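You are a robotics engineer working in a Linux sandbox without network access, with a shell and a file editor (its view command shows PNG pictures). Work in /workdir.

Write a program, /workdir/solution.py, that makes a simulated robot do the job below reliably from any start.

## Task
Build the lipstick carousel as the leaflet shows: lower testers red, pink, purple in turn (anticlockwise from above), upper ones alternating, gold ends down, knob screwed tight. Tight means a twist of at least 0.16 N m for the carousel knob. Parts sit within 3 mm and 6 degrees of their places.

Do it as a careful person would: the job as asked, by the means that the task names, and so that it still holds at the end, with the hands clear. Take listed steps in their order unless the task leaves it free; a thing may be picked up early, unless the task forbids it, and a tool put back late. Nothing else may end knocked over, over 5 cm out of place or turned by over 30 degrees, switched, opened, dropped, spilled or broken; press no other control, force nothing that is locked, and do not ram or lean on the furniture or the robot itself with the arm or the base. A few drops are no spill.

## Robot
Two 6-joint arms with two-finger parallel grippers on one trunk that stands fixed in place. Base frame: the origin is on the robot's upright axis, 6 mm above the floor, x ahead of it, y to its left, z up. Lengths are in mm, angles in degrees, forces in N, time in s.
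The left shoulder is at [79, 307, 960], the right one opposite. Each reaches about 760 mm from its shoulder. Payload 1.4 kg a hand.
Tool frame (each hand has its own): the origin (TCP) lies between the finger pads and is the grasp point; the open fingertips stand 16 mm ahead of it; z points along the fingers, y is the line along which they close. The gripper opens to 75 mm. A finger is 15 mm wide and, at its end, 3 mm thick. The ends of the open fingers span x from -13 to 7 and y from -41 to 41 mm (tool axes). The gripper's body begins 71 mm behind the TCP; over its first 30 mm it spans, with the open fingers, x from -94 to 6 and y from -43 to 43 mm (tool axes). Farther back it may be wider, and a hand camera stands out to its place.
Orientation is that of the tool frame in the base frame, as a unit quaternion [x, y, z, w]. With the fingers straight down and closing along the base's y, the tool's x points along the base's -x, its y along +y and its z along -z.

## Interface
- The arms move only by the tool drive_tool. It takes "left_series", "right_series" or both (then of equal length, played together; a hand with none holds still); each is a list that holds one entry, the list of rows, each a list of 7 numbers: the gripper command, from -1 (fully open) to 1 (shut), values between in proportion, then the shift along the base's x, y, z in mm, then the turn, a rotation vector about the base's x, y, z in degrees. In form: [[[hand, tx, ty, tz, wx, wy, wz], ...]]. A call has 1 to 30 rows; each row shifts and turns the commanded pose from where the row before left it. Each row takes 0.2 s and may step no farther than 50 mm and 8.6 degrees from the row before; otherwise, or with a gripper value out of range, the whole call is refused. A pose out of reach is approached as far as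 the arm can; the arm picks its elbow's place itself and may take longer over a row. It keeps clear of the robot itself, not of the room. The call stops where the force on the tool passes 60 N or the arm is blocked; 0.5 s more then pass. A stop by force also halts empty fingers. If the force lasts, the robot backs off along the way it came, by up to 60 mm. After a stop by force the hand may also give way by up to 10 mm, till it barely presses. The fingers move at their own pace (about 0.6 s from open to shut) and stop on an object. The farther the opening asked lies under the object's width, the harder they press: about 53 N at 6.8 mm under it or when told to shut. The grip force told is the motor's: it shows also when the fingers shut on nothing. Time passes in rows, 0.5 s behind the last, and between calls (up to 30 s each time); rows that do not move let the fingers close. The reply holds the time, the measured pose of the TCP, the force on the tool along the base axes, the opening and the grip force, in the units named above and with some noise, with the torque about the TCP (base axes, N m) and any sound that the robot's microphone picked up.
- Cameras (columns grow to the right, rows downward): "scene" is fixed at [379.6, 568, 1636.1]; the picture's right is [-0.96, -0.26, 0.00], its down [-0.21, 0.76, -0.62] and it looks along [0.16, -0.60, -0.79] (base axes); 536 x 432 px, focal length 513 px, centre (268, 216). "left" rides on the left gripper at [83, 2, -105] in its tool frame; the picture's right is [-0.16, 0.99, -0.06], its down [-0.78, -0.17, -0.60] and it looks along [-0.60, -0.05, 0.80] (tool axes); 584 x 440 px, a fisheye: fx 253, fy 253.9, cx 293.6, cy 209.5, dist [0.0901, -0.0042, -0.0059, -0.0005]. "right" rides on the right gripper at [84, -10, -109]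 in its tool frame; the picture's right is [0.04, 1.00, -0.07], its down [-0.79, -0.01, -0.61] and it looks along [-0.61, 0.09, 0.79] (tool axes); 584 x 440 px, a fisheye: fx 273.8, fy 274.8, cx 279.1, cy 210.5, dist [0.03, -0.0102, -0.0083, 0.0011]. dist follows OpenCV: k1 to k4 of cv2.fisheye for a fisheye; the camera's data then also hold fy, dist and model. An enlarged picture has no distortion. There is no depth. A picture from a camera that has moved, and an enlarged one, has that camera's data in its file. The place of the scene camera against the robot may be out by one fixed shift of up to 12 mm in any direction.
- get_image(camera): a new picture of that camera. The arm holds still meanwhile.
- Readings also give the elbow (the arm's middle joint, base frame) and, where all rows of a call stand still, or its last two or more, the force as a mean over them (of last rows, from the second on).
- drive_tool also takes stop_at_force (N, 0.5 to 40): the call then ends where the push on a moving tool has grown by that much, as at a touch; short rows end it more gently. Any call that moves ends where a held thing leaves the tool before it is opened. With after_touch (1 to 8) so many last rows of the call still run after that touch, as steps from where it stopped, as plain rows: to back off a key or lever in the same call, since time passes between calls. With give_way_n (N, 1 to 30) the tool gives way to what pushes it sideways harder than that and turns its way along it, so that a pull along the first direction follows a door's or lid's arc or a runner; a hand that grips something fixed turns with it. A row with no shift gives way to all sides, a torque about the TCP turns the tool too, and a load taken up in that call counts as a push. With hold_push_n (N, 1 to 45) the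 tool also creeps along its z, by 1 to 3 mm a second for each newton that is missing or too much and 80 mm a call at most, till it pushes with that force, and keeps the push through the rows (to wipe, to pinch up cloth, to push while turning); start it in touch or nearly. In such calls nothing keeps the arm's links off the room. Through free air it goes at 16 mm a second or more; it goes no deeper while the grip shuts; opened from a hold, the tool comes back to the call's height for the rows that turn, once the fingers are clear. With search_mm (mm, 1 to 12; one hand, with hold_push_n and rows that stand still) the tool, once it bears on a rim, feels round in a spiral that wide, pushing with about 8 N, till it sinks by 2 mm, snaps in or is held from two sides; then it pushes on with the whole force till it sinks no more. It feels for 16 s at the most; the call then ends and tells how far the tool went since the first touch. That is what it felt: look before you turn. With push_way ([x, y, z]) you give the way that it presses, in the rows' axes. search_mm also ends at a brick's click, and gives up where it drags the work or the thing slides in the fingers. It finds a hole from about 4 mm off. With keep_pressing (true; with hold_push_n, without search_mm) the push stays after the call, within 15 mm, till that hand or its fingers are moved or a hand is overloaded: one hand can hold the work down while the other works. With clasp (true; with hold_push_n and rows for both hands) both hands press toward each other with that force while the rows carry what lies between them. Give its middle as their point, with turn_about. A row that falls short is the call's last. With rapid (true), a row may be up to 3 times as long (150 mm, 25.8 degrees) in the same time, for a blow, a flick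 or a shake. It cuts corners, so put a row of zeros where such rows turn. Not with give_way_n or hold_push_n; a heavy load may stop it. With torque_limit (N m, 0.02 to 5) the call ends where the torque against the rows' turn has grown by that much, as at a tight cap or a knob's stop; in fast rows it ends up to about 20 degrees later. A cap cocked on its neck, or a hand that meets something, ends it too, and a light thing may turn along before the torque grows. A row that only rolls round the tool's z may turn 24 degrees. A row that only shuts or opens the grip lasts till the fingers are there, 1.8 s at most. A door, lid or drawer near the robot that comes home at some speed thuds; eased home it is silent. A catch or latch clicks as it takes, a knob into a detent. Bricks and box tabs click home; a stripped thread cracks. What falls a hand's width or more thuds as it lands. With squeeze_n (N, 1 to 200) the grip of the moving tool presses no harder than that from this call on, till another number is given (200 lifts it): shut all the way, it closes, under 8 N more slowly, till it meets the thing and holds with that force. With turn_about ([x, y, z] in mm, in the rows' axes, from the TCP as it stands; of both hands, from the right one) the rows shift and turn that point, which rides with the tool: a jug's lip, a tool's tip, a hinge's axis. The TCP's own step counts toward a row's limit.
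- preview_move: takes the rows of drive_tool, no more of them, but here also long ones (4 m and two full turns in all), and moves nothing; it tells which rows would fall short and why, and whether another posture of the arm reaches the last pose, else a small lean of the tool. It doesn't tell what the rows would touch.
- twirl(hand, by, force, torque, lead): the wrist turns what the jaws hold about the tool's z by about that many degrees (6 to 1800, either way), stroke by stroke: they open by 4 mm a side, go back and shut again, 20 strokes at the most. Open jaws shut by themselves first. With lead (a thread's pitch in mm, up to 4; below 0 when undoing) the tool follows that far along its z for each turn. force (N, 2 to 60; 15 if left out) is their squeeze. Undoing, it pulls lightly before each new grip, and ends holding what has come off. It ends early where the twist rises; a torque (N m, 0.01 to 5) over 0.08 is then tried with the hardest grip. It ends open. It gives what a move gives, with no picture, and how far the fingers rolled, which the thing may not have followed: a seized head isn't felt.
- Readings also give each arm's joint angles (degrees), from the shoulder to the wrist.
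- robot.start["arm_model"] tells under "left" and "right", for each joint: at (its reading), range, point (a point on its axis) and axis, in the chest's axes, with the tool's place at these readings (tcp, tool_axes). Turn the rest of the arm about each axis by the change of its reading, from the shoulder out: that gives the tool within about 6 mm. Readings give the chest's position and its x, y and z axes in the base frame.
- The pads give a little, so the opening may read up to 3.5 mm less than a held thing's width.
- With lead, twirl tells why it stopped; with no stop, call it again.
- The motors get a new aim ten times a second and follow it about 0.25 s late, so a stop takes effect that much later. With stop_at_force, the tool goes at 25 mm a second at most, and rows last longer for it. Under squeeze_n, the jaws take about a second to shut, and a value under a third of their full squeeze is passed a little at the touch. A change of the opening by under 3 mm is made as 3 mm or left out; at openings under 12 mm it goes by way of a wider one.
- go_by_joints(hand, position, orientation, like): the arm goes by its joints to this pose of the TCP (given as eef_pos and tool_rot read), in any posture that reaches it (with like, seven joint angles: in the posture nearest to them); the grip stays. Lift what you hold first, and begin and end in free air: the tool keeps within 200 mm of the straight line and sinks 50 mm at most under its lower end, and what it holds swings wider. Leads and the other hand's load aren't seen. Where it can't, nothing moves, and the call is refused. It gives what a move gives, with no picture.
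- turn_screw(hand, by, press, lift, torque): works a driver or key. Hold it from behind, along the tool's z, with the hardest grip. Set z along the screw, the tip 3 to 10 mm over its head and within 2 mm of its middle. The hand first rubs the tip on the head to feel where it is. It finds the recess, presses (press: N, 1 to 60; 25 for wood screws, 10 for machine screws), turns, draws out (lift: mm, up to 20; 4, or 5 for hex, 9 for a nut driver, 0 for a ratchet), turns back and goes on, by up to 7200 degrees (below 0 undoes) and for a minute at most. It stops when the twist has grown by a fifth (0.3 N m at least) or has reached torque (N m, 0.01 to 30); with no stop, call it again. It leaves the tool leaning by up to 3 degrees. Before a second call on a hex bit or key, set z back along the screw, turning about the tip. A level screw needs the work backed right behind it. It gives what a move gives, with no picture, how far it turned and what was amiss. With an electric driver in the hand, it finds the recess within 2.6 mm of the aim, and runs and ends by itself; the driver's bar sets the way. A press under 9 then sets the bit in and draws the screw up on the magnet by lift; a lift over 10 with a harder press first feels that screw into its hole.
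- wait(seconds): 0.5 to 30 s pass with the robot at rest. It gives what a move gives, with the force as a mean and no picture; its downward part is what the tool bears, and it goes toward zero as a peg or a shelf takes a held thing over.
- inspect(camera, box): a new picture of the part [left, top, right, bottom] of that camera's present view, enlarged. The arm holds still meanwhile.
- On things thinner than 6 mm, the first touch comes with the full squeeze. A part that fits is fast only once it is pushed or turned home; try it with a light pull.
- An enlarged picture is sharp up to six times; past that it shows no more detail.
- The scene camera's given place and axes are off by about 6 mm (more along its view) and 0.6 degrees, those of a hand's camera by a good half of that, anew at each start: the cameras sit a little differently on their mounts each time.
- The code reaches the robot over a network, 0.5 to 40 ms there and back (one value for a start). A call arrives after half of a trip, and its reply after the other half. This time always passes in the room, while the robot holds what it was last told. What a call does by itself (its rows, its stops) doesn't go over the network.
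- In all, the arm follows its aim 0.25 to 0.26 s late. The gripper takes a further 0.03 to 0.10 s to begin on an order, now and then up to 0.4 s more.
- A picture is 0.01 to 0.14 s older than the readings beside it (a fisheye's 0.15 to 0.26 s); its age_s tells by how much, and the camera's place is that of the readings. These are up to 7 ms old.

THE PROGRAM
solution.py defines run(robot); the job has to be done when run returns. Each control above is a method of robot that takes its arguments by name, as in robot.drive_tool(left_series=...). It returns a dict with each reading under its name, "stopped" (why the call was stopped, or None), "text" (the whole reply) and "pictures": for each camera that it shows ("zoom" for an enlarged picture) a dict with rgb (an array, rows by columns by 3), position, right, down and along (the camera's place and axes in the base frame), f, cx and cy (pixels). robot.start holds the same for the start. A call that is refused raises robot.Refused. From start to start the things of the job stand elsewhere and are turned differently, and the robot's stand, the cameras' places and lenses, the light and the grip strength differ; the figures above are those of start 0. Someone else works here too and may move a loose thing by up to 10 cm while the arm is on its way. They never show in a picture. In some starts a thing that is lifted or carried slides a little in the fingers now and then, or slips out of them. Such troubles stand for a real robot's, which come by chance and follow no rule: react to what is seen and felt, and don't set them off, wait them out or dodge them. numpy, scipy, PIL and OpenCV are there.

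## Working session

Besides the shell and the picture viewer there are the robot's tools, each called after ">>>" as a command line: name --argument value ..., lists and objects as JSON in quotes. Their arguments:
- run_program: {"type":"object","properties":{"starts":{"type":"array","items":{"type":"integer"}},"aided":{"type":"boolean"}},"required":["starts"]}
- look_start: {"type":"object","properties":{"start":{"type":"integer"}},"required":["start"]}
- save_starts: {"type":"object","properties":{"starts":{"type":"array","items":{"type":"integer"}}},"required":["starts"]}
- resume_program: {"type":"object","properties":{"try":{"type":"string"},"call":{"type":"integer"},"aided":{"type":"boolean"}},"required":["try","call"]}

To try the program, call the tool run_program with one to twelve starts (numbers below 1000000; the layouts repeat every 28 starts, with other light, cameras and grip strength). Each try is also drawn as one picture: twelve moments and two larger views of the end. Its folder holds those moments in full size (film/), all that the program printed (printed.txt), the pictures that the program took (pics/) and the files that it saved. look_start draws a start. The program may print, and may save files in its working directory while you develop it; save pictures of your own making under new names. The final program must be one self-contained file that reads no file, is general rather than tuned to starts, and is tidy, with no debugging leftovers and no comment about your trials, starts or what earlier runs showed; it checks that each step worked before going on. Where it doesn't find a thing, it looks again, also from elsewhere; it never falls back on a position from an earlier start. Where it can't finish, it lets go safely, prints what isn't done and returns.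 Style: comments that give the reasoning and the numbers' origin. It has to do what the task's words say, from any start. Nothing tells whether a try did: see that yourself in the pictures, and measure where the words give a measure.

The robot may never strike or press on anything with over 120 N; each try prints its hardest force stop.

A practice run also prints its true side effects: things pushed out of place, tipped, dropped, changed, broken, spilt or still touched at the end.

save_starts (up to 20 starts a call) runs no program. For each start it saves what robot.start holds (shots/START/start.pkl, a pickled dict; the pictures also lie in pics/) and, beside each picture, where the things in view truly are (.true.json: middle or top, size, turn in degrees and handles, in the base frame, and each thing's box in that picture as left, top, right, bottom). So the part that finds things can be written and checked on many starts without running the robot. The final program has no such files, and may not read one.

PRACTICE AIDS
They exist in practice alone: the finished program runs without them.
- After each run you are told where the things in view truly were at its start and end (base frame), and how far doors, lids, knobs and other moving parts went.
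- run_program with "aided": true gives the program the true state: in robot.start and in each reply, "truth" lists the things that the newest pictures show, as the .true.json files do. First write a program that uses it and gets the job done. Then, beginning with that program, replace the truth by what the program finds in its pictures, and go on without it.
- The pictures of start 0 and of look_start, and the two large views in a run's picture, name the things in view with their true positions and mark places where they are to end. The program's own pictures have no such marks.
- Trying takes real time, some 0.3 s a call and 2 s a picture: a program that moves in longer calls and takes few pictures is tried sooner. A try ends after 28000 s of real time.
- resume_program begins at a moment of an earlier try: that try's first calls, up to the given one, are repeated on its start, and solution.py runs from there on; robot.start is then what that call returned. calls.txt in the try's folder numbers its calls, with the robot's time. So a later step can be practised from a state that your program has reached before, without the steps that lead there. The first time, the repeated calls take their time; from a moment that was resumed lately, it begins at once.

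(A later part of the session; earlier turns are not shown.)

```bash
cd /workdir; cat src/80_build.py
```

```text
# --------------------------------------------------------------------------
# Handling: taking a part, and putting it on the post or into a cup
# --------------------------------------------------------------------------

FINGERTIP = np.array([6.3, 0.0, 16.0])      # the corner that is lowest when the hand is tilted
# For each kind, the radius that is gripped, and how far below the top the fingertips reach.
GRIPS = {"ring": (16.9, 7.3), "large plate": (14, 12), "small plate": (14, 13), "spacer": (10.9, 14),
         "drum": (22, 13), "knob": (15, 16), "tester": (9.4, 18)}
TILTS = (45, 48, 42, 50, 38, 52, 34, 55, 57, 59, 62, 65, 68)
SWINGS = range(-72, 73, 8)      # the hand's heading against the line from the shoulder
STANDOFF = 45.0                 # back along the fingers by this much, they are clear above the part
SLACK = 14.0                    # the fingers come and go this much wider than the part
LEAST_SLACK = 8.0               # where there is no more room; they come down up to 3 mm off
SQUEEZE = 20.0                  # ample for parts of 100 g at the most


def gripping(part, heading, tilt):
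    """The tool's pose for a grip on a part's head; its axis runs just behind the fingertips' corner.

    For a fallen part, heading and tilt are those that the hand has once it has stood the part up.
    """
    axes = attitude(heading, tilt)
    pose = Pose(part.top - GRIPS[part.kind][1] * part.scale * UP + 1.5 * level(heading) - axes @ FINGERTIP, axes)
    return pose.turned(turn_onto(UP, part.axis), part.top) if part.fallen else pose


def carrying(hold, base, heading, lean=0.0):
    """The tool's pose at which a held part stands upright on base, or leans back by some degrees."""
    axes = turn(turn_onto(hold.R[:, 2], UP))
    axes = turn([0, 0, heading - heading_of(axes)]) @ axes @ turn([0, -lean, 0])
    return Pose(base - axes @ hold.p, axes)


def pressing(place, heading, tilt, roll):
    """The tool's pose at which the shut fingertips press on a place.

    Rolled to the side, the camera is out of the way and the hand can lie flatter.
    """
    axes = attitude(heading, tilt, roll)
    return Pose(place - axes @ [2, -3 * np.sign(roll), 16], axes)


def backed(pose, by=STANDOFF):
    return pose.shifted(-by * pose.R[:, 2])


def endwise(part, grip):
    """Whether the pads are at the ends of a fallen part."""
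    return part.fallen and abs(part.axis @ grip.R[:, 1]) > 0.8


def width_of(part, grip=None):
    return part.height if grip and endwise(part, grip) else 2 * GRIPS[part.kind][0] * part.scale


def grips(arm, part):
    """The pads give by up to 3.5 mm."""
    return -4.5 < arm.opening - width_of(part, arm.pose) < 2


def toppling(part):
    """The lean at which a part balances on the edge of its underside."""
    return bearing([part.height, 2 * part.radius])


def at_rest(part, floor):
    """A twin of a part that has dropped onto its foot, side or head."""
    part = part.reversed() if part.reversible and part.lean > 180 - toppling(part) else part
    on_end = abs(wrap(part.lean, 180)) < toppling(part)
    twin = part.at(part.pose.turned(turn_onto(part.axis, unit(part.axis * (UP if on_end else 1 - UP))), part.middle))
    return twin.at(twin.pose.shifted((floor - twin.cloud()[:, 2].min()) * UP))


def cup_of(plate, number):
    return plate.pose.out(plate.scale * plate.shape.cups[number])


class Handler:
    """Plans grips, takes parts and sets them down."""

    def __init__(self, bench):
        self.bench, self.foot = bench, bench.foot
        self.stack = [bench.foot]       # the foot and all that is mounted on it
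        self.side = 0.0                 # the swing that is preferred; a new try comes from another side

    def later(self, gone=()):
        """A stand-in for planning, with the carousel at its full size and without some parts."""
        later, bench = copy.copy(self), copy.copy(self.bench)
        bench.parts = [part for part in bench.parts if part not in gone]
        bench.parts.append(Part("carousel", self.foot.pose, bench.scale))
        later.bench = bench
        return later

    def headings(self, arm, place):
        """Headings for the hand at a place, each with its cost."""
        return [(0.03 * abs(swing - self.side), bearing(place - arm.kin.shoulder) + swing) for swing in SWINGS]

    def watch_post(self, arm):
        """Where an arm's camera sees the post about square to the other hand's heading."""
        heading = -65 * arm.sign
        return Pose(self.foot.pose.p - 200 * level(heading) + 235 * UP, attitude(heading, 42))

    def watch(self, arm):
        pose = self.watch_post(arm)
        if norm(pose.p - arm.pose.p) > 15:
            Room(self.bench, arm).travel(pose)
        arm.open_wide()

    def seat_cost(self, arm, seat):
        """Cups on the hand's side of the post are best seen and reached."""
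        return 0.03 * (seat - self.foot.pose.p)[:2] @ unit((seat - arm.kin.shoulder)[:2])

    def best_place(self, arm, part, seat, hold):
        """The best way to set a held part on its seat, as (worth, poses, (heading, lean, drop))."""
        options = []
        # The post has to pass the gripper's body, and the camera has to stay off the counter: the lowest
        # ring can only be brought within some mm of its seat, leaning as far as its short bore lets it.
        for lean, drop in ((0, 0), (4, 0), (7, 0), (9, 2), (9, 5)) if part.kind == "ring" else ((0, 0),):
            for cost, heading in self.headings(arm, seat):
                end = carrying(hold, seat + drop * UP, heading, lean)
                entry = 30 if part.colour else self.foot.top[2] + 15 - seat[2]
                options.append((cost + 0.1 * (lean + drop) + self.seat_cost(arm, seat),
                                [end.shifted(entry * UP), end, backed(end)], (heading, lean, drop)))
        return Room(self.bench, arm, [part], self.watch_post(arm.other)).choose(options, width_of(part) + SLACK)

    def way_onto(self, arm, seat):
        _, poses, way = self.best_place(arm, arm.held, seat, arm.hold)
        note('put', arm.held, way)  #D
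        if not poses:
            raise BadHold(f"the {arm.held} cannot be fitted as it is held")
        return way

    def screened(self, arm, part, grip):
        """How much of a part's head, or of a fallen part, other parts hide from a hand at a grip."""
        points = np.linspace(part.pose.p, part.top, 8) if part.fallen else part.top - 8 * UP + 9 * circle(8)
        eye = grip.out(arm.mount().p)
        return np.any([other.hides(points, eye, 0) for other in self.bench.parts if other is not part
                       and other.kind != "socket" and norm(other.middle - eye) < 150], axis=0).mean()

    def plan(self, part, seat):
        """The best (worth, arm, grip) by which a part is brought to a seat, or merely taken if there is none."""
        best = (-20.0, None, None)
        if part.fallen and self.side < 0:       # for a change, it is first moved to a better place
            return best
        for rank, arm in enumerate(sorted(self.bench.arms, key=lambda arm: norm(part.pose.p - arm.kin.shoulder))):
            room = Room(self.bench, arm, rival=self.watch_post(arm.other))
            headings = [(cost + 3 * self.screened(arm, part, gripping(part, heading, 45)), heading) for cost, heading
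                        in self.headings(arm, arm.kin.shoulder + part.axis if part.fallen else part.pose.p)]
            for tilt in TILTS:
                extra = rank + 0.04 * abs(tilt - (52 if part.kind == "knob" else 45))
                options = [(cost + extra, [gripping(part, heading, tilt), backed(gripping(part, heading, tilt))], None)
                           for cost, heading in headings]
                worth, poses, _ = room.choose(options, width_of(part) + SLACK, best[0] + 0.2)
                if poses and seat is not None:
                    worth = min(worth, self.best_place(arm, part, seat, poses[0].inverse() @ part.pose)[0] - extra)
                if poses and worth > best[0]:
                    best = (worth, arm, poses[0])
        note('plan', part, part.pose.p, best[0], best[1] and best[1].side, best[2])  #D
        return best

    def stopgaps(self, arm, part, angles, shifts):
        """Grips (cost, poses, None) on a fallen part, at these angles to its axis and shifts from its middle."""
        options, rolls = [], (0, -12, 12) if 90 in angles else (0, -12, 12, -24, 24, -34, 34)
        for angle, shift, roll, tilt in itertools.product(angles, shifts, rolls, range(-40, 66, 15)):
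            heading = bearing(part.axis) + angle
            axes = turn(roll * level(heading)) @ attitude(heading, tilt)
            grip = Pose(part.middle + shift * part.axis - axes @ [0.5, 0, 12.5], axes)
            cost = 0.1 * abs(roll - self.side / 2) + 0.03 * abs(tilt - 20 - self.side) + 0.04 * abs(shift)
            cost += 0.15 * abs(wrap(angle, 90)) + 6 * self.screened(arm, part, grip)
            options.append((cost, [grip, backed(grip)], None))
        return options

    def plan_stopgap(self, part):
        """The best (worth, arm, grip) by which a fallen part can be moved at all.

        It may have rolled up against something, so the fingers may also come less wide, and take it
        anywhere along it (as between the rack's cups), from end to end, or askew: it lines up as they shut.
        """
        best, steps = (-20.0, None, None), int(max(part.height / 2 - 9, 0) / 3)
        shifts = 3.0 * np.arange(-steps, steps + 1)
        ways = [((0, 180), shifts, width_of(part)), ((-15, 15, 165, 195), [0], width_of(part)),
                ((75, 90, 105, 255, 270, 285), [0], part.height)]
        for (angles, shifts, width), arm in itertools.product(ways, self.bench.arms):
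            room = Room(self.bench, arm, rival=self.watch_post(arm.other))
            options = self.stopgaps(arm, part, angles, shifts) if part.radius < width < FULL_OPENING - SLACK else []
            for slack in (SLACK, LEAST_SLACK):
                worth, poses, _ = room.choose(options, width + slack, best[0] + 0.2)
                best = (worth, arm, poses[0]) if poses else best
        note('waist', part, part.middle, part.axis, best[0], best[1] and best[1].side, best[2], best[2] and endwise(part, best[2]))  #D
        return best

    def sight_loose(self, arm, part):
        if (part.fallen or arm.opening < 2) and self.screened(arm, part, arm.pose) > 0.7:
            return      # for a stopgap or a drag the tour's pictures have to do; the next look checks on it
        view = arm.look(ball(part.middle, part.reach + 5))
        if part.kind in ("drum", "knob", "spacer") or part.kind == "ring" and part.fallen:
            part.pose = true_stance(view, part, self.bench.parts)
        part.pose = measure([view], {part: resting(part, 1.0)}, self.bench.parts)[part].pose
        check(part)  #D

    def sight_held(self, arm):
        """Finds a part that may have swung far about the line through the pads."""
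        part, pads = arm.held, arm.pose.out([0, 0, 8])
        views = [eye.look(ball(pads, part.reach + 20)) for eye in (arm, arm.other)]
        swung = [part.pose.turned(angle * arm.pose.R[:, 1], pads) for angle in range(-84, 85, 12)]
        find = max((Find(views, part, Belief(pose, 3, 3, 5, spin_of(part, 3), pads), self.bench.parts)
                    for pose in swung), key=lambda find: find.score)
        note('held', part, find.score, find.part.pose.minus(part.pose), show('held', views, find.sightings))  #D
        if find.score > LIKELY:
            part.pose = find.part.pose
            arm.take(part)

    def close_on(self, arm, part, offset, sight, squeeze):
        """Steers the fingertips to an offset from the part's top, looking after each step, and grips."""
        allowed = np.array([1.8, 1.3, 1.0 if part.kind == "ring" else 1.8])
        for attempt in range(8):
            sight(arm, part)
            miss = part.top + offset - arm.pose.out(FINGERTIP)
            note(' grip miss', miss @ turn([0, 0, heading_of(arm.pose.R)]))  #D
            if np.all(np.abs(miss @ turn([0, 0, heading_of(arm.pose.R)])) < allowed * (1 + 0.15 * attempt)):
                break
            if norm(miss) > 15:
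                raise Lost(part)
            height = arm.pose.p[2]
            arm.nudge(arm.pose.p, miss)
            if part.fallen and miss[2] < -2 and arm.pose.p[2] > height - 1:     # the fingertips stand on the counter
                allowed = np.array([3.0, 1.5, 4.5])
        else:
            raise Trouble(f"the fingers could not be brought round the {part}")
        arm.set_fingers(0, squeeze_n=squeeze)
        note(' gripped', arm.opening, width_of(part))  #D
        if not grips(arm, part):
            raise Trouble(f"the fingers did not close on the {part}")

    def pick(self, arm, part, grip):
        """Takes a part, unless it is not as expected: then the grip has to be planned anew."""
        offset, width, axis = grip.out(FINGERTIP) - part.top, width_of(part, grip), part.axis
        self.watch(arm.other)
        room, slacks = Room(self.bench, arm), (SLACK, LEAST_SLACK) if part.fallen else (SLACK,)
        arm.set_fingers(width + max(slacks, key=lambda slack: room.hand_gap(grip, width + slack)))
        room.travel(backed(grip))
        self.sight_loose(arm, part)
        shift = part.top + offset - grip.out(FINGERTIP)
        if norm(shift) > 12 or axis @ part.axis < 0.94:
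            return
        arm.follow([backed(grip, 30).shifted(shift), grip.shifted(shift)])
        self.close_on(arm, part, offset, self.sight_loose, SQUEEZE)
        # The jaws have lined it up and centred it.
        if part.fallen:
            across = arm.pose.R[:, 1] * (part.axis @ arm.pose.R[:, 1])
            axis = unit(across if endwise(part, arm.pose) else part.axis - across)
            part.pose = part.pose.turned(turn_onto(part.axis, axis), part.middle)
        arm.take(part)
        arm.hold.p[1] -= arm.pose.into(part.middle if part.fallen else part.top)[1]
        arm.follow([arm.pose.shifted(30 * UP)], 6)
        part.sunk = -1.0

    def let_go(self, arm):
        part, arm.held = arm.held, None
        arm.set_fingers(width_of(part, arm.pose) + SLACK)
        arm.follow([backed(arm.pose)])

    def free_spots(self, arm, part, distance):
        """Places on the counter with room for a part, best that far from the shoulder."""
        edge = self.bench.edge
        spots = edge.out(box(range(60, 320, 20), range(-490, 401, 25), [0]))
        spots = spots[cdist(spots, self.bench.clutter).min(axis=1, initial=1e3) > 85]       # its far side is not known
        room = cdist(spots[:, :2], Room(self.later().bench, arm, [part]).points[::3, :2]).min(axis=1)
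        room = np.minimum(room, edge.into(spots)[:, 0] - 10) - part.reach
        costs = 0.02 * np.abs(norm((spots - arm.kin.shoulder)[:, :2]) - distance) - 0.08 * room.clip(0, 50)
        return [(costs[i], spots[i]) for i in np.argsort(costs) if room[i] > 10][:35]

    def way_down(self, arm, spot, swing, lean):
        """The path on which a held part is put on a spot with that lean, and the part as it is then."""
        part, heading = arm.held, bearing(spot - arm.kin.shoulder) + swing
        pose = carrying(arm.hold, spot, heading, lean)
        if abs(lean) > 60 and endwise(part, arm.pose):
            pose = Pose(spot, attitude(heading - 90, 30))
        there = part.at(pose @ arm.hold)
        pose = pose.shifted(spot - np.r_[there.middle[:2], there.cloud()[:, 2].min()])
        return [pose.shifted(25 * UP), pose, backed(pose)], part.at(pose @ arm.hold)

    def set_down(self, arm):
        """Stands the held part on a free spot; if its hold does not allow that, lays it so that a new grip does.

        Failing that too, it is put down in any way.  Let go a little askew, it drops onto its foot, side or head.
        """
        part, options = arm.held, []
        leans = [lean for lean in (0, -8, 8, -20, 20, -45, 45, -58, 58) if abs(lean) < 0.8 * toppling(part)]
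        leans += [180 + lean for lean in leans if part.reversible or lean == 0]
        for (cost, spot), swing, lean in itertools.product(self.free_spots(arm, part, 500), SWINGS[::3], leans):
            cost += 0.03 * abs(swing) + np.sqrt(abs(wrap(lean, 180))) + 18 * (lean > 90 and not part.reversible)
            options.append((cost, self.way_down(arm, spot, swing, lean)[0], None))
        # The hand can stand a part up only if that lies near, and across the line from the shoulder.
        spots, swings = self.free_spots(arm, part, 400), (-100, -80, -45, 0, 45, 80, 100)
        leans = (-100, -90, -80, 80, 90, 100) if part.height > part.radius else ()
        for (cost, spot), swing, lean in itertools.product(spots, swings, leans):
            path, there = self.way_down(arm, spot, swing, lean)
            again = gripping(at_rest(there, self.bench.table), bearing(there.axis), 58)
            cost += 0.05 * abs(abs(swing) - 90) + 0.15 * abs(abs(lean) - 90)
            options += [(cost + 11.5, path, None), (cost + 6.5, path + [backed(again), again], None)]
        poses = Room(self.later().bench, arm).choose(options, width_of(part, arm.pose) + SLACK)[1]
        if not poses:
            raise Trouble(f"there is no room to set the {part} down")
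        note('set down', part, poses[1], len(poses))  #D
        Room(self.bench, arm).travel(poses[0])
        arm.follow(poses[1:2], 5, free=False)
        self.let_go(arm)
        part.pose = at_rest(part, self.bench.table).pose

    def drag(self, part):
        """Draws a part that is too far off for a grip nearer, by fingertips on its top; they reach 5 cm farther."""
        best = (-20.0, None, None)
        for arm in self.bench.arms:
            room, options = Room(self.bench, arm, [part], self.watch_post(arm.other)), []
            ahead = bearing(part.pose.p - arm.kin.shoulder)
            for length, aside in itertools.product((80, 55, 30), (0, -25, 25, -45, 45, -62, 62)):
                shift = -length * level(ahead + aside)
                twins = [part.at(part.pose.shifted(share * shift)) for share in (0.5, 1)]
                if min(twin.distance(room.points).min() for twin in twins) < 12:
                    continue
                cost = 0.08 * max(norm((part.pose.p + shift - arm.kin.shoulder)[:2]) - 670, 0) + 0.01 * length
                for tilt, roll, swing in box((50, 56, 60, 63, 66), (-90, -65, 65, 90), range(-48, 49, 12)):
                    # Pressed beyond its middle, a tall part does not tip toward the hand.
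                    aim = part.top + 0.25 * min(part.height, width_of(part)) * level(ahead)
                    pose = pressing(part.middle + part.radius * UP if part.fallen else aim, ahead + swing, tilt, roll)
                    path = [pose.shifted(20 * UP), pose, pose.shifted(shift), pose.shifted(shift + 20 * UP)]
                    options.append((cost + 0.1 * abs(tilt - 56) + 0.03 * abs(swing), path, arm))
            found = room.choose(options, 0, best[0])
            best = found if found[1] else best
        _, poses, arm = best
        note('drag', part, best[0], poses and (arm.side, poses[1], poses[2].p - poses[1].p))  #D
        if not poses:
            raise Trouble(f"the {part} is out of reach")
        self.watch(arm.other)
        arm.set_fingers(0, squeeze_n=SQUEEZE)
        Room(self.bench, arm).travel(poses[0])
        planned = part.top
        self.sight_loose(arm, part)
        poses = [pose.shifted(part.top - planned) for pose in poses]
        path = [poses[1], poses[1], *between(poses[1:3], 4, 5)]
        arm.follow(poses[1:2], 5)
        arm.bear(path, [1.5] * len(path))
        arm.follow(poses[3:], 6)
        part.pose = part.pose.shifted(poses[2].p - poses[1].p)
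        self.sight_loose(arm, part)


class Fitter(Handler):
    """Puts parts on the post and testers into the cups."""

    def seat(self):
        """Where the next part on the post comes to rest."""
        heights = [part.height for part in self.stack[1:] if not part.colour]
        return self.foot.pose.p + (SEAT * self.bench.scale + sum(heights)) * UP

    def shift_stack(self, shift):
        for part in self.stack:
            part.pose = part.pose.shifted(shift * [1, 1, 0])

    def spin_plate(self, plate, angle):
        for part in [plate, *plate.riders.values()]:
            part.pose = part.pose.turned([0, 0, angle], self.foot.pose.p)

    def follow_twin(self, part, twin):
        """Moves the whole stack to where one of its parts was seen."""
        self.shift_stack(twin.pose.p - part.pose.p)
        self.spin_plate(part, spin_of(part, twin.pose.minus(part.pose)[5]))

    def mounted(self, part, doubt):
        """A plate with testers on one side leans within the play of its bore."""
        return Belief(part.pose, 2 * doubt, 0.7, 0.1 + spin_of(part, 0.4), spin_of(part, 3 * doubt))

    def look_both(self, arm, points):
        """The arms' calibrations differ by up to 6 mm, so the onlooker's place counts for less."""
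        views = [arm.look(points), arm.other.look(points)]
        views[1].spread = 3 * VIEW_SPREAD
        return views

    def sight_plate(self, arm, plate):
        """Measures how a plate is turned; the testers' colours tell its like cups apart."""
        views = self.look_both(arm, ball(plate.top, plate.radius))
        self.follow_twin(plate, measure(views, {plate: self.mounted(plate, 1.3)}, self.bench.parts)[plate])
        votes = {}
        for angle in np.arange(0, 360, 360 / len(plate.shape.cups)):
            twins = [rider.at(rider.pose.turned([0, 0, angle], plate.pose.p)) for rider in plate.riders.values()]
            votes[angle] = 0.3 * (angle == 0) + sum(view.paint(twin.colour, view.project(ball(twin.badge, 5))).mean()
                                                    for view in views for twin in twins)
        note(' plate suits', np.array(list(votes.values())))  #D
        self.spin_plate(plate, max(votes, key=votes.get))

    def enter(self, arm, target, mouth, depth, heading):
        """Brings the held part that deep over or into a mouth on the target; gives the mouth's place.

        A step errs by about 1 mm each way and the chamfers catch 2.7 mm, so both cameras look after
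        every step; a part that has landed on the rim is lifted and lined up anew.
        """
        part, stuck, deepest = arm.held, 0, -1.0
        Room(self.bench, arm).travel(carrying(arm.hold, mouth + 15 * UP, heading))
        mouth, seen, onlooker = target.pose.into(mouth), target, None
        below = 30 if target is self.foot else mouth[2] - target.height / 2
        for attempt in range(30):
            views = self.look_both(arm, np.vstack([ball(part.middle, part.reach),
                                                   ball(seen.pose.out(mouth) - below * UP, 32)]))
            doubt = 0.6 if attempt else 1.3
            if onlooker:
                views[1].expected, views[1].spread = onlooker, 1.5 * VIEW_SPREAD
            twins = measure(views, {part: Belief(part.pose, doubt, doubt, 2 * doubt, spin_of(part, 2), arm.pose.p),
                                    target: self.mounted(target, doubt).about(Pose(seen.pose.p, target.pose.R))},
                            self.bench.parts)
            part.pose, seen, onlooker = twins[part].pose, twins[target], views[1].pose
            arm.take(part)
            check(part, seen)  #D
            if part.kind == "drum" and is_reversed(part, views, self.stack):
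                arm.hold = arm.pose.inverse() @ part.reversed().pose
                raise BadHold("the drum is upside down")
            if part.colour and abs(seen.pose.minus(target.pose)[5]) > 12:
                raise Trouble(f"the {target} has turned")
            self.follow_twin(target, seen)
            goal = seen.pose.out(mouth)
            aside, sunk = norm((goal - part.pose.p)[:2]), (goal - part.pose.p)[2]
            note(' enter', (goal - part.pose.p) @ turn([0, 0, heading]), 'lean', part.lean)  #D
            if sunk > depth and aside < 2.7:
                return goal
            stuck, deepest = (0, sunk) if sunk > deepest + 0.5 or sunk < -1 else (stuck + 1, deepest)
            lined_up = aside < 1.3 + 0.03 * attempt and part.lean < 1.5 and sunk > -6
            if lined_up and stuck < 3 or sunk > 0.5 and aside < 2.7 and stuck < 2 and part.lean < 4:
                # The hand skids forward as soon as it bears on something, so it aims a little short;
                # and shorter still if the part then sticks on the far chamfer.
                short = 0.4 + stuck * np.clip(1.5 * (part.pose.p - goal) @ level(heading), 0, 2)
                arm.nudge(part.pose.p, (goal - part.pose.p) * [1, 1, 0] - short * level(heading)
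                          - min(depth + 3 - sunk, 7.0 if sunk < 0 else 9.0) * UP, free=False)
            elif sunk > -1:
                arm.nudge(part.pose.p, (sunk + 4) * UP)
            elif aside > 3.5 or sunk < -7 or part.lean > 1.3:
                arm.follow([carrying(arm.hold, goal + 3.5 * UP, heading)], 5)
            else:
                arm.nudge(part.pose.p, goal + 2.8 * UP - part.pose.p)
        raise Trouble(f"the {part} would not go in")

    def verify(self, arm, part, seat):
        """Sees that a part sits upright on its seat."""
        twin = part.at(Pose(seat, turn(turn_onto(part.axis, UP)) @ part.pose.R))
        views = self.look_both(arm, ball(twin.middle, twin.reach + 10))
        seen = measure(views, {twin: Belief(twin.pose, 2, 1, 1.5 if part.colour else 0.5, spin_of(part, 4))},
                       [other for other in self.bench.parts if other is not part])[twin]
        check(seen)  #D
        if abs(seen.pose.p[2] - seat[2]) > 3.5 or seen.lean > 6 or norm(seen.pose.p - seat) > 12:
            raise Lost(part)
        part.pose = twin.pose
        self.stack.append(part)
        if not part.colour:
            self.follow_twin(part, seen)

    def put_on_post(self, arm):
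        part = arm.held
        heading, lean, drop = self.way_onto(arm, self.seat())
        # The upper testers may hide the post, so the drum is aimed by their plate.
        target = self.plates()[-1] if part.kind == "drum" else self.foot
        tip = self.enter(arm, target, self.foot.top, 6.5, heading)
        # The thread ends in a shoulder 12 mm down, on which a part can still catch.
        for depth in (19, 22, 26):
            arm.nudge(part.pose.p, tip - depth * UP - 0.5 * level(heading) - part.pose.p, free=False)
            if part.pose.p[2] < tip[2] - 15:
                break
        else:
            raise Trouble(f"the {part} sticks on the post")
        seat = np.r_[tip[:2], self.seat()[2] + drop]
        arm.follow([carrying(arm.hold, (part.pose.p + seat) / 2, heading, lean),
                    carrying(arm.hold, seat, heading, lean)], 6, free=False)
        note(' above seat', part.pose.p - seat)  #D
        self.let_go(arm)
        self.verify(arm, part, self.seat())

    def plates(self):
        return [part for part in self.stack if len(part.shape.cups)]

    def put_in_cup(self, arm, plate, number):
        part, depth = arm.held, CUP_DEPTH * plate.scale
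        heading = self.way_onto(arm, cup_of(plate, number))[0]
        rim = self.enter(arm, plate, cup_of(plate, number) + depth * UP, 4.5, heading)
        arm.nudge(part.pose.p, rim - (depth - 1) * UP - part.pose.p, free=False)
        note(' above seat', part.pose.p - rim + depth * UP)  #D
        if part.pose.p[2] > rim[2] - 6:
            raise Trouble(f"the {part} sticks in its cup")
        self.let_go(arm)
        self.verify(arm, part, cup_of(plate, number))

    def swing(self, arm, plate, angle):
        """Turns a plate by up to a right angle: the fingers stand loosely round a tester and lead it along."""
        post, testers, options = self.foot.pose.p, plate.riders.values(), []
        ahead = bearing(post - arm.kin.shoulder)
        self.watch(arm.other)
        for tester, share, tilt, follow in itertools.product(testers, (1.0, 0.7, 0.4), (45, 52), (0.5, 0.8)):
            poses = []
            for step in np.linspace(0, share * angle, 5):
                there = tester.at(tester.pose.turned([0, 0, step], post))
                poses.append(gripping(there, ahead + follow * wrap(bearing(post - there.pose.p) - ahead), tilt))
            cost = 10 * (1 - share) + self.seat_cost(arm, poses[2].p) + 0.04 * tilt + follow
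            options.append((cost, [backed(poses[0]), *poses, backed(poses[-1])], share * angle))
        width = width_of(tester)
        _, poses, angle = Room(self.bench, arm, without=testers).choose(options, width + 8)
        if not poses:
            raise Trouble(f"the {plate} cannot be turned")
        note('swing', angle)  #D
        arm.set_fingers(width + SLACK)
        Room(self.bench, arm).travel(poses[0])
        arm.follow(poses[1:2])
        arm.set_fingers(width + 4)
        arm.follow(poses[2:-1], 5, free=False)
        arm.set_fingers(width + SLACK)
        arm.follow(poses[-1:])
        self.spin_plate(plate, angle - 10 * np.sign(angle))     # the play in the fingers and in the cup is lost
        self.sight_plate(arm, plate)
```

```bash
cd /workdir; cat src/90_main.py
```

```text
# --------------------------------------------------------------------------
# The job, step by step
# --------------------------------------------------------------------------

COLUMN = ("foot", "ring", "large plate", "spacer", "ring", "small plate", "drum", "knob")
COLOURS = {"large plate": ("red", "pink", "purple"), "small plate": ("brown", "orange")}    # anticlockwise


class Builder(Screwer):
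    def loose(self, kind, colour=None):
        """The parts of a kind that are not yet mounted, the nearest first."""
        parts = [part for part in self.bench.parts
                 if (part.kind, part.colour) == (kind, colour) and part not in self.stack]
        return sorted(parts, key=lambda part: norm(part.pose.p - self.nearest_arm(part.pose.p).kin.shoulder))

    def holder(self):
        return next((arm for arm in self.bench.arms if arm.held), None)

    def held(self):
        return self.holder() and self.holder().held

    def nearest_arm(self, place):
        return min(self.bench.arms, key=lambda arm: norm(place - arm.kin.shoulder))

    def worth_later(self, part):
        """How well a part can be gripped when its turn comes; of the rings, the second one's turn."""
        before = COLUMN[:len(COLUMN) - COLUMN[::-1].index(part.kind)]
        gone = [other for other in self.bench.parts
                if other is not part and (other.kind in before or other.colour and "drum" in before)]
        return self.later(gone).plan(part, None)[0]

    def neighbours(self, part):
        """The testers in the rack that hem in a fallen one and can be taken out of its way, the nearest first."""
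        standing = [other for other in self.bench.parts if other.sunk > 0 and not (other.fallen or other in self.stack)]
        for other in sorted(standing, key=lambda other: norm(other.middle - part.middle)):
            if part.colour and part.fallen and norm(other.middle - part.middle) < 70 and self.plan(other, None)[1]:
                yield other

    def bring_nearer(self, part):
        """Moves a part to where it can be gripped well; one that stands on its head is laid on its side."""
        self.part, (_, arm, grip) = part, self.plan(part.reversed() if part.lean > 170 else part, None)
        if part.fallen and not arm:
            _, arm, grip = self.plan_stopgap(part)
        if not arm:
            neighbour = next(self.neighbours(part), None)
            return self.bring_nearer(neighbour) if neighbour else self.drag(part)
        self.pick(arm, part, grip)
        if arm.held:
            self.sight_held(arm)
            self.set_down(arm)
            self.sight_loose(arm, part)
            self.side = 0.0

    def first_rings(self):
        """A ring that the carousel would cut off later goes on first."""
        rings = self.loose("ring")
        return [ring for ring in rings if not self.side and self.worth_later(ring) <= 0] or rings

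    def clear_behind(self):
        """Parts that the growing carousel would cut off are fetched out while only the post is in the way."""
        for kind in COLUMN[3:]:
            for part in 4 * self.loose(kind):
                if self.worth_later(part) > 0:
                    break
                self.bring_nearer(part)

    def fetch(self, parts, seat):
        """Takes one of some like parts (rather an early one) so that it can go on a seat; gives the arm."""
        for _ in range(7):
            if self.held() in parts:
                return self.holder()
            if self.held():     # it was only to be moved
                self.set_down(self.holder())
            plans = [self.plan(part, seat) for part in parts]
            number = np.argmax([worth - 0.5 * rank for rank, (worth, _, _) in enumerate(plans)])
            self.part, (_, arm, grip) = parts[number], plans[number]
            if arm:
                self.pick(arm, self.part, grip)
            else:
                self.bring_nearer(self.part)
        raise Trouble(f"no good grip on the {self.part} was found")

    def next_cup(self, plate, arm):
        """The cups are filled clockwise, and the plate is turned on so that the next one faces the arm."""
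        count, near = len(plate.shape.cups), bearing(arm.kin.shoulder - self.foot.pose.p)

        def offset(number):
            return wrap(bearing(cup_of(plate, number) - plate.pose.p) - near)

        if not plate.riders:
            return min(range(count), key=lambda number: abs(offset(number) - 57 + 180 / count))
        number = (list(plate.riders)[-1] - 1) % count
        for _ in range(4):
            if abs(offset(number)) > 58 and not self.holder():
                self.swing(arm, plate, np.clip(35 - offset(number), -90, 90))
        return number

    def step(self):
        """Does the next thing that the leaflet shows; tells whether that was the last."""
        column = [part for part in self.stack if not part.colour]
        top, self.cup = column[-1], None
        self.part = self.held()
        if len(top.riders) < len(top.shape.cups):
            rack = np.mean([socket.pose.p for socket in self.loose("socket")], axis=0)
            self.cup = self.next_cup(top, self.nearest_arm(rack))
            colours = COLOURS[top.kind]
            # The first tester sets where the order begins.
            first, colour = next(((cup, rider.colour) for cup, rider in top.riders.items()), (self.cup, colours[0]))
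            colour = colours[(colours.index(colour) + self.cup - first) % len(colours)]
            self.put_in_cup(self.fetch(self.loose("tester", colour), cup_of(top, self.cup)), top, self.cup)
            top.riders[self.cup] = self.part
        elif top.kind == "drum":
            self.start_knob(self.fetch(self.loose("knob"), self.foot.top))
        elif top.kind == "knob":
            self.tighten(min(self.bench.arms, key=lambda arm: norm(arm.pose.p - top.pose.p)), top)
        elif top is self.foot:
            self.put_on_post(self.holder() or self.fetch(self.first_rings(), self.seat()))
        else:
            if len(column) == 2 and not self.holder():
                self.clear_behind()
            self.put_on_post(self.fetch(self.loose(COLUMN[len(column)]), self.seat()))
        return top.kind == "knob"

    def withdraw(self, arm):
        """Lifts the hand, with or without a part, out of whatever it was at."""
        if arm.held and not grips(arm, arm.held):
            arm.held = None
        on_post = arm.held and norm((arm.held.middle - self.foot.top)[:2]) < 15
        if on_post and arm.held.kind == "knob" and arm.held.pose.p[2] < self.foot.top[2]:
            self.caught(arm, arm.pose)      # or the whole carousel would come along
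        if arm.held:
            rise = self.foot.top[2] + 15 - arm.held.pose.p[2] if on_post else 25.0
        else:
            if arm.grip > 0.99:
                arm.set_fingers(width_of(self.part or self.stack[-1]) + SLACK)
            rise = 30.0 if Room(self.bench, arm).gap(arm.posture) < AMPLE else 0.0
        if rise > 0:
            arm.follow([arm.pose.shifted(rise * UP)], 6)

    def find_stack(self, views):
        """The carousel is known by its uppermost disc; with testers on it, that shows poorly anywhere else."""
        bench, disc = self.bench, (self.plates() or [self.foot])[-1]
        others = [part for part in bench.parts if part not in self.stack and part is not self.part]
        here = Find(bench.best_views(disc, views, bench.parts, 3), disc, self.mounted(disc, 2.0), bench.parts)
        ratings = [(here.score, here.part)] + (bench.search(disc, views, others, 3) if here.score < GOOD else [])
        score, twin = max(ratings, key=lambda rating: rating[0])
        note('stack', here.score, score, twin.pose.minus(disc.pose))  #D
        if score > FAIR:
            self.shift_stack(twin.pose.p - disc.pose.p)

    def resurvey(self):
        bench = self.bench
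        views = bench.steady_tour()
        self.find_stack(views)
        loose = [part for part in bench.parts if part.kind != "socket" and part not in (*self.stack, self.held())]
        floors = [bench.table + height * bench.scale for height in (0, RACK_FLOOR, RACK_TOP)]
        floors += [cup_of(plate, 0)[2] for plate in self.plates()]
        if self.part in bench.find_again(loose, self.part, views, floors):
            raise Lost(self.part)

    def slid_home(self, arm, part):
        """Whether a part that left the fingers over its seat has found that by itself."""
        plate = part.colour and self.plates()[-1]
        try:
            self.verify(arm, part, cup_of(plate, self.cup) if plate else self.seat())
        except Lost:
            return False
        if plate:
            plate.riders[self.cup] = part
        return True

    def recover(self, trouble, tries):
        """Gets clear, and finds out how things stand after a trouble."""
        arms, part, lost = self.bench.arms, self.part, getattr(trouble, "part", None)
        worker = self.holder() or min(arms, key=lambda arm: norm(arm.pose.p - (part or self.foot).top))
        self.find_stack([worker.other.look(ball(self.foot.pose.p + 60 * UP, 150))])
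        for arm in arms:
            self.withdraw(arm)
        if worker.held:
            self.watch(worker.other)
            self.sight_held(worker)
            if tries % 3 == 2 or isinstance(trouble, BadHold):
                self.set_down(worker)
        elif part and part.kind != "knob" and norm((part.pose.p - self.foot.pose.p)[:2]) < self.foot.radius:
            if self.slid_home(worker, part):
                return
        if part and not worker.held or lost not in (None, worker.held):
            self.resurvey()
        for plate in self.plates()[-1:] if self.cup is not None or lost else ():
            for arm in arms:
                if not arm.held:
                    self.watch(arm)
            self.sight_plate(worker.other if worker.held else worker, plate)
        if worker.held:
            self.watch(worker.other)

    def build(self):
        done, tries, trouble = False, 0, None
        while not done:
            checkpoint(self)  #D
            count = len(self.stack)
            try:
                if trouble:
                    self.recover(trouble, tries - 1)
                trouble = None
                done = self.step()
            except Trouble as new:
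                print(f"Trouble: {new}.")
                note('TROUBLE', new)  #D
                trouble, tries = new.with_traceback(None), tries + 1
            if len(self.stack) > count:
                tries = int(bool(trouble))
            if tries > 7:
                raise Unfinished(str(trouble))
            self.side = (0, 24, -24)[tries % 3]

    def to_do(self):
        left = [str(part) for part in self.bench.parts if part.kind != "socket" and part not in self.stack]
        return ", ".join([*left, "tightening the knob"])


def run(robot):
    bench, builder = Bench(robot), None
    try:
        bench.survey()
        builder = Builder(bench)
        builder.build()
    except (Trouble, Unfinished) as reason:
        print(f"Not finished, for {reason}. Still to do: {builder.to_do() if builder else 'everything'}.")
    for arm in bench.arms:
        try:
            if builder:
                builder.withdraw(arm)
            if arm.held:
                builder.set_down(arm)
            bench.retire(arm)
        except Trouble as trouble:
            print(f"The {arm.side} hand stays where it is, for {trouble}.")
```

```bash
cd /workdir; cat dev/rec.py dev/hooks.py; cat dev/t67.py; ls runs | tail -50; ls runs/*/rec.pkl | tail -30; df -h . | tail -1
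```

```text
# ---------------- development recorder (not in the final program) ----------------
import pickle as _pk, time as _tm, traceback as _tb
np.set_printoptions(precision=2, suppress=True, linewidth=170)
class _Rec:
    def __init__(s, robot):
        s._r = robot; s.start = robot.start; s.Refused = robot.Refused; s.n = 0; s.truth = None
        s.f = open('rec.pkl', 'wb'); _pk.dump(dict(robot.start), s.f); s.last = robot.start
    def __getattr__(s, name):
        fn = getattr(s._r, name)
        def call(**k):
            r = fn(**k); s.n += 1
            if name not in ('inspect','get_image'): s.last = r
            else: s.truth = r.get('truth')
            if 'heard' in r['text']: note('HEARD', r['text'].split('heard')[1][:60].strip(), {k: v for k, v in r.items() if 'hear' in k or 'sound' in k})
            _pk.dump((name, k, dict(r)), s.f); s.f.flush()
            if s.f.tell() > 35e6: s.f = open('rec_%04d.pkl' % s.n, 'wb')
            return r
        return call
_run = run
def run(robot):
    global REC
    _LOG[0] = open('log.txt', 'w'); REC = _Rec(robot); t = _tm.time(); c = _tm.process_time()
    try: _run(REC)
    except Exception: note(_tb.format_exc()); print(_tb.format_exc().strip().split('\n')[-1])
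    import resource; print('real %.0f cpu %.0f MB %d' % (_tm.time() - t, _tm.process_time() - c, resource.getrusage(0).ru_maxrss / 1000))


# ---------------- development hooks (not in the final program) ----------------
def tilt_of(axes): return np.degrees(np.arctan2(-axes[2, 0], -axes[2, 2]))
_LOG = [None]
def _fmt(a):
    if isinstance(a, (float, np.floating)): return '%.2f' % a
    if isinstance(a, Pose): return '<%s h%.1f t%.1f>' % (np.round(a.p, 1), heading_of(a.R), tilt_of(a.R))
    if isinstance(a, (tuple, list)): return '(' + ' '.join(map(_fmt, a)) + ')'
    if isinstance(a, np.ndarray): return '[' + ' '.join('%.2f' % v for v in a.ravel()) + ']'
    return str(a)
def note(*a):
    r = globals().get('REC')
    if _LOG[0] is not False: print(('%d:' % r.n) if r else '', *map(_fmt, a), file=_LOG[0], flush=True)
def draw(view,sightings,text='',k=1,gamma=0.75):
    im=cv2.resize((255*(view.rgb[:,:,::-1]/255)**gamma).astype(np.uint8),None,fx=k,fy=k,interpolation=cv2.INTER_CUBIC)
    for s in sightings:
        if not len(s.points) or s.view is not view: continue
        px=view.project(s.places());ok=(s.strength>0)&(np.abs(s.misses())<1.8*s.tolerance)
        for p,o in zip(px,ok): cv2.circle(im,tuple(int(v) for v in np.clip(((p+.5)*k-.5)*16,-1e6,1e6)),18,(0,255,0) if o else (255,80,0),-1,cv2.LINE_AA,4)
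    im=np.ascontiguousarray(im[::-1,::-1])
    cv2.putText(im,text,(3,20),0,0.7,(0,0,0),4);cv2.putText(im,text,(3,20),0,0.7,(0,255,255),2)
    return im
def show(tag, views, sightings):
    r = globals().get('REC')
    if r:
        for i, v in enumerate(views):
            cv2.imwrite('d_%04d_%d_%s.jpg' % (r.n, i, tag.replace(' ', '_')), draw(v, sightings, '%d %s' % (r.n, tag)))
_KN={'carousel foot':'foot','thrust ring':'ring','large carousel plate':'large plate','small carousel plate':'small plate','spacer tube':'spacer','sign drum':'drum','carousel knob':'knob'}
def check(*parts):
    r = globals().get('REC')
    for p in parts:
        c = [t for t in (getattr(r, 'truth', None) or []) if _KN.get(t['name'], t['name'].replace('lipstick ', '')) == str(p)]
        if c:
            t = min(c, key=lambda t: norm(p.middle - t['centre']))
            note('     TRUTH', p, t['centre'], 'tilt', t['tilt'], 'yaw', t['yaw'], 'est-true', p.middle - t['centre'], 'lean', p.lean)
import pickle as _pkl
class _P(_pkl.Pickler):
    def persistent_id(s, o):
        if isinstance(o, type) and globals().get(o.__name__) is o and o.__module__ == __name__: return 'c:' + o.__name__
        if o is globals().get('REC', 0.5): return 'robot'
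        if isinstance(o, Shape): return 's:' + [k for k, v in SHAPES.items() if v is o][0]
class _U(_pkl.Unpickler):
    def persistent_load(s, k): return globals().get('REC') if k == 'robot' else SHAPES[k[2:]] if k[0] == 's' else globals()[k[2:]]
def checkpoint(b):
    r = globals().get('REC')
    if r:
        with open('ck_%d.pkl' % r.n, 'wb') as f: _P(f).dump(b)
        note('CHECKPOINT', r.last['clock'])
def restore(path): return _U(open(path, 'rb')).load()
def knob_truth():
    d = {t['name']: t for t in getattr(globals().get('REC'), 'truth', None) or []}
    f, n = d.get('carousel foot'), d.get('carousel knob')
    return (f['centre'], f['yaw'], f['tilt'], 'rel', (n['yaw'] - f['yaw']) % 360) if f and n else ''
from lib import *
def tours(run,B,a0,a1):
    V=[]
    for f in sorted(glob.glob('/workdir/runs/%s/pics/*zoom.json'%run),key=lambda f:int(f.split('/')[-1].split('_')[0])):
        n=int(f.split('/')[-1].split('_')[0]);c=json.load(open(f))
        if not(a0<=n<=a1 and c['f']<330): continue
        c['rgb']=cv2.imread(f[:-4]+'png')[:,:,::-1].copy();arm=B.left if c['position'][1]>0 else B.right
        tool=camera_pose(c)@arm.given_mount.inverse();q=arm.posture_for(tool)[0]
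        for _ in range(8):
            p,J=arm.kin.jacobian(q);q=q+np.linalg.lstsq(J,tool.minus(p),rcond=None)[0]
        first=not V or V[-1].arm is not arm
        prev=arm.posture_for(Pose(RESTS[arm.side], attitude(-20 * arm.sign, 10)))[0] if first else arm.reading.joints
        arm.reading=Reading(q,np.sign(q[0]-prev[0]),75.);arm.refresh();o=arm.other
        o.reading=Reading(o.posture_for(Pose(RESTS[o.side], attitude(-20 * o.sign, 10)))[0],0,75.);o.refresh()
        v=View(c,arm.camera,arm.gains,[arm.hand(),o.hand()]);v.arm,v.reading=arm,arm.reading;V.append(v)
    return V
if __name__=='__main__':
    c=sorted(glob.glob('/workdir/runs/048_start150/ck_*'),key=lambda s:int(s.split('_')[-1][:-4]))
    b=restore(c[-1]);B=b.bench;b.shift_stack(np.array([-5.,2,0]));b.part=b.loose('ring')[0];print(b.part.pose.p)
    V=tours('047_start150',B,380,424);print(len(V))
    B.steady_tour=lambda:V
    try:b.resurvey()
    except Exception as e:print(repr(e))
040_start123
040_start127
041_start113
041_start114
041_start116
041_start118
041_start121
041_start122
041_start127
041_start135
042_start124
042_start125
042_start126
042_start128
042_start129
042_start130
042_start131
042_start132
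043_start128
044_start126
045_start132
046_start132
047_start143
047_start144
047_start145
047_start146
047_start147
047_start148
047_start149
047_start150
048_start150
049_start126
050_start151
050_start152
050_start153
050_start154
050_start155
050_start156
051_start155
052_start155
053_start113
053_start119
053_start122
053_start137
054_start157
054_start158
054_start159
054_start160
054_start161
054_start162
runs/028_start111/rec.pkl
runs/028_start97/rec.pkl
runs/028_start98/rec.pkl
runs/029_start111/rec.pkl
runs/035_start112/rec.pkl
runs/035_start113/rec.pkl
runs/035_start114/rec.pkl
runs/035_start115/rec.pkl
runs/035_start117/rec.pkl
runs/035_start118/rec.pkl
runs/035_start119/rec.pkl
runs/036_start112/rec.pkl
runs/036_start120/rec.pkl
runs/036_start122/rec.pkl
runs/036_start123/rec.pkl
runs/036_start124/rec.pkl
runs/036_start125/rec.pkl
runs/040_start113/rec.pkl
runs/043_start128/rec.pkl
runs/044_start126/rec.pkl
runs/045_start132/rec.pkl
runs/046_start132/rec.pkl
runs/048_start150/rec.pkl
runs/049_start126/rec.pkl
runs/051_start155/rec.pkl
runs/052_start155/rec.pkl
runs/053_start113/rec.pkl
runs/053_start119/rec.pkl
runs/053_start122/rec.pkl
runs/053_start137/rec.pkl
/dev/vda        252G   24G   58G  30% /
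```

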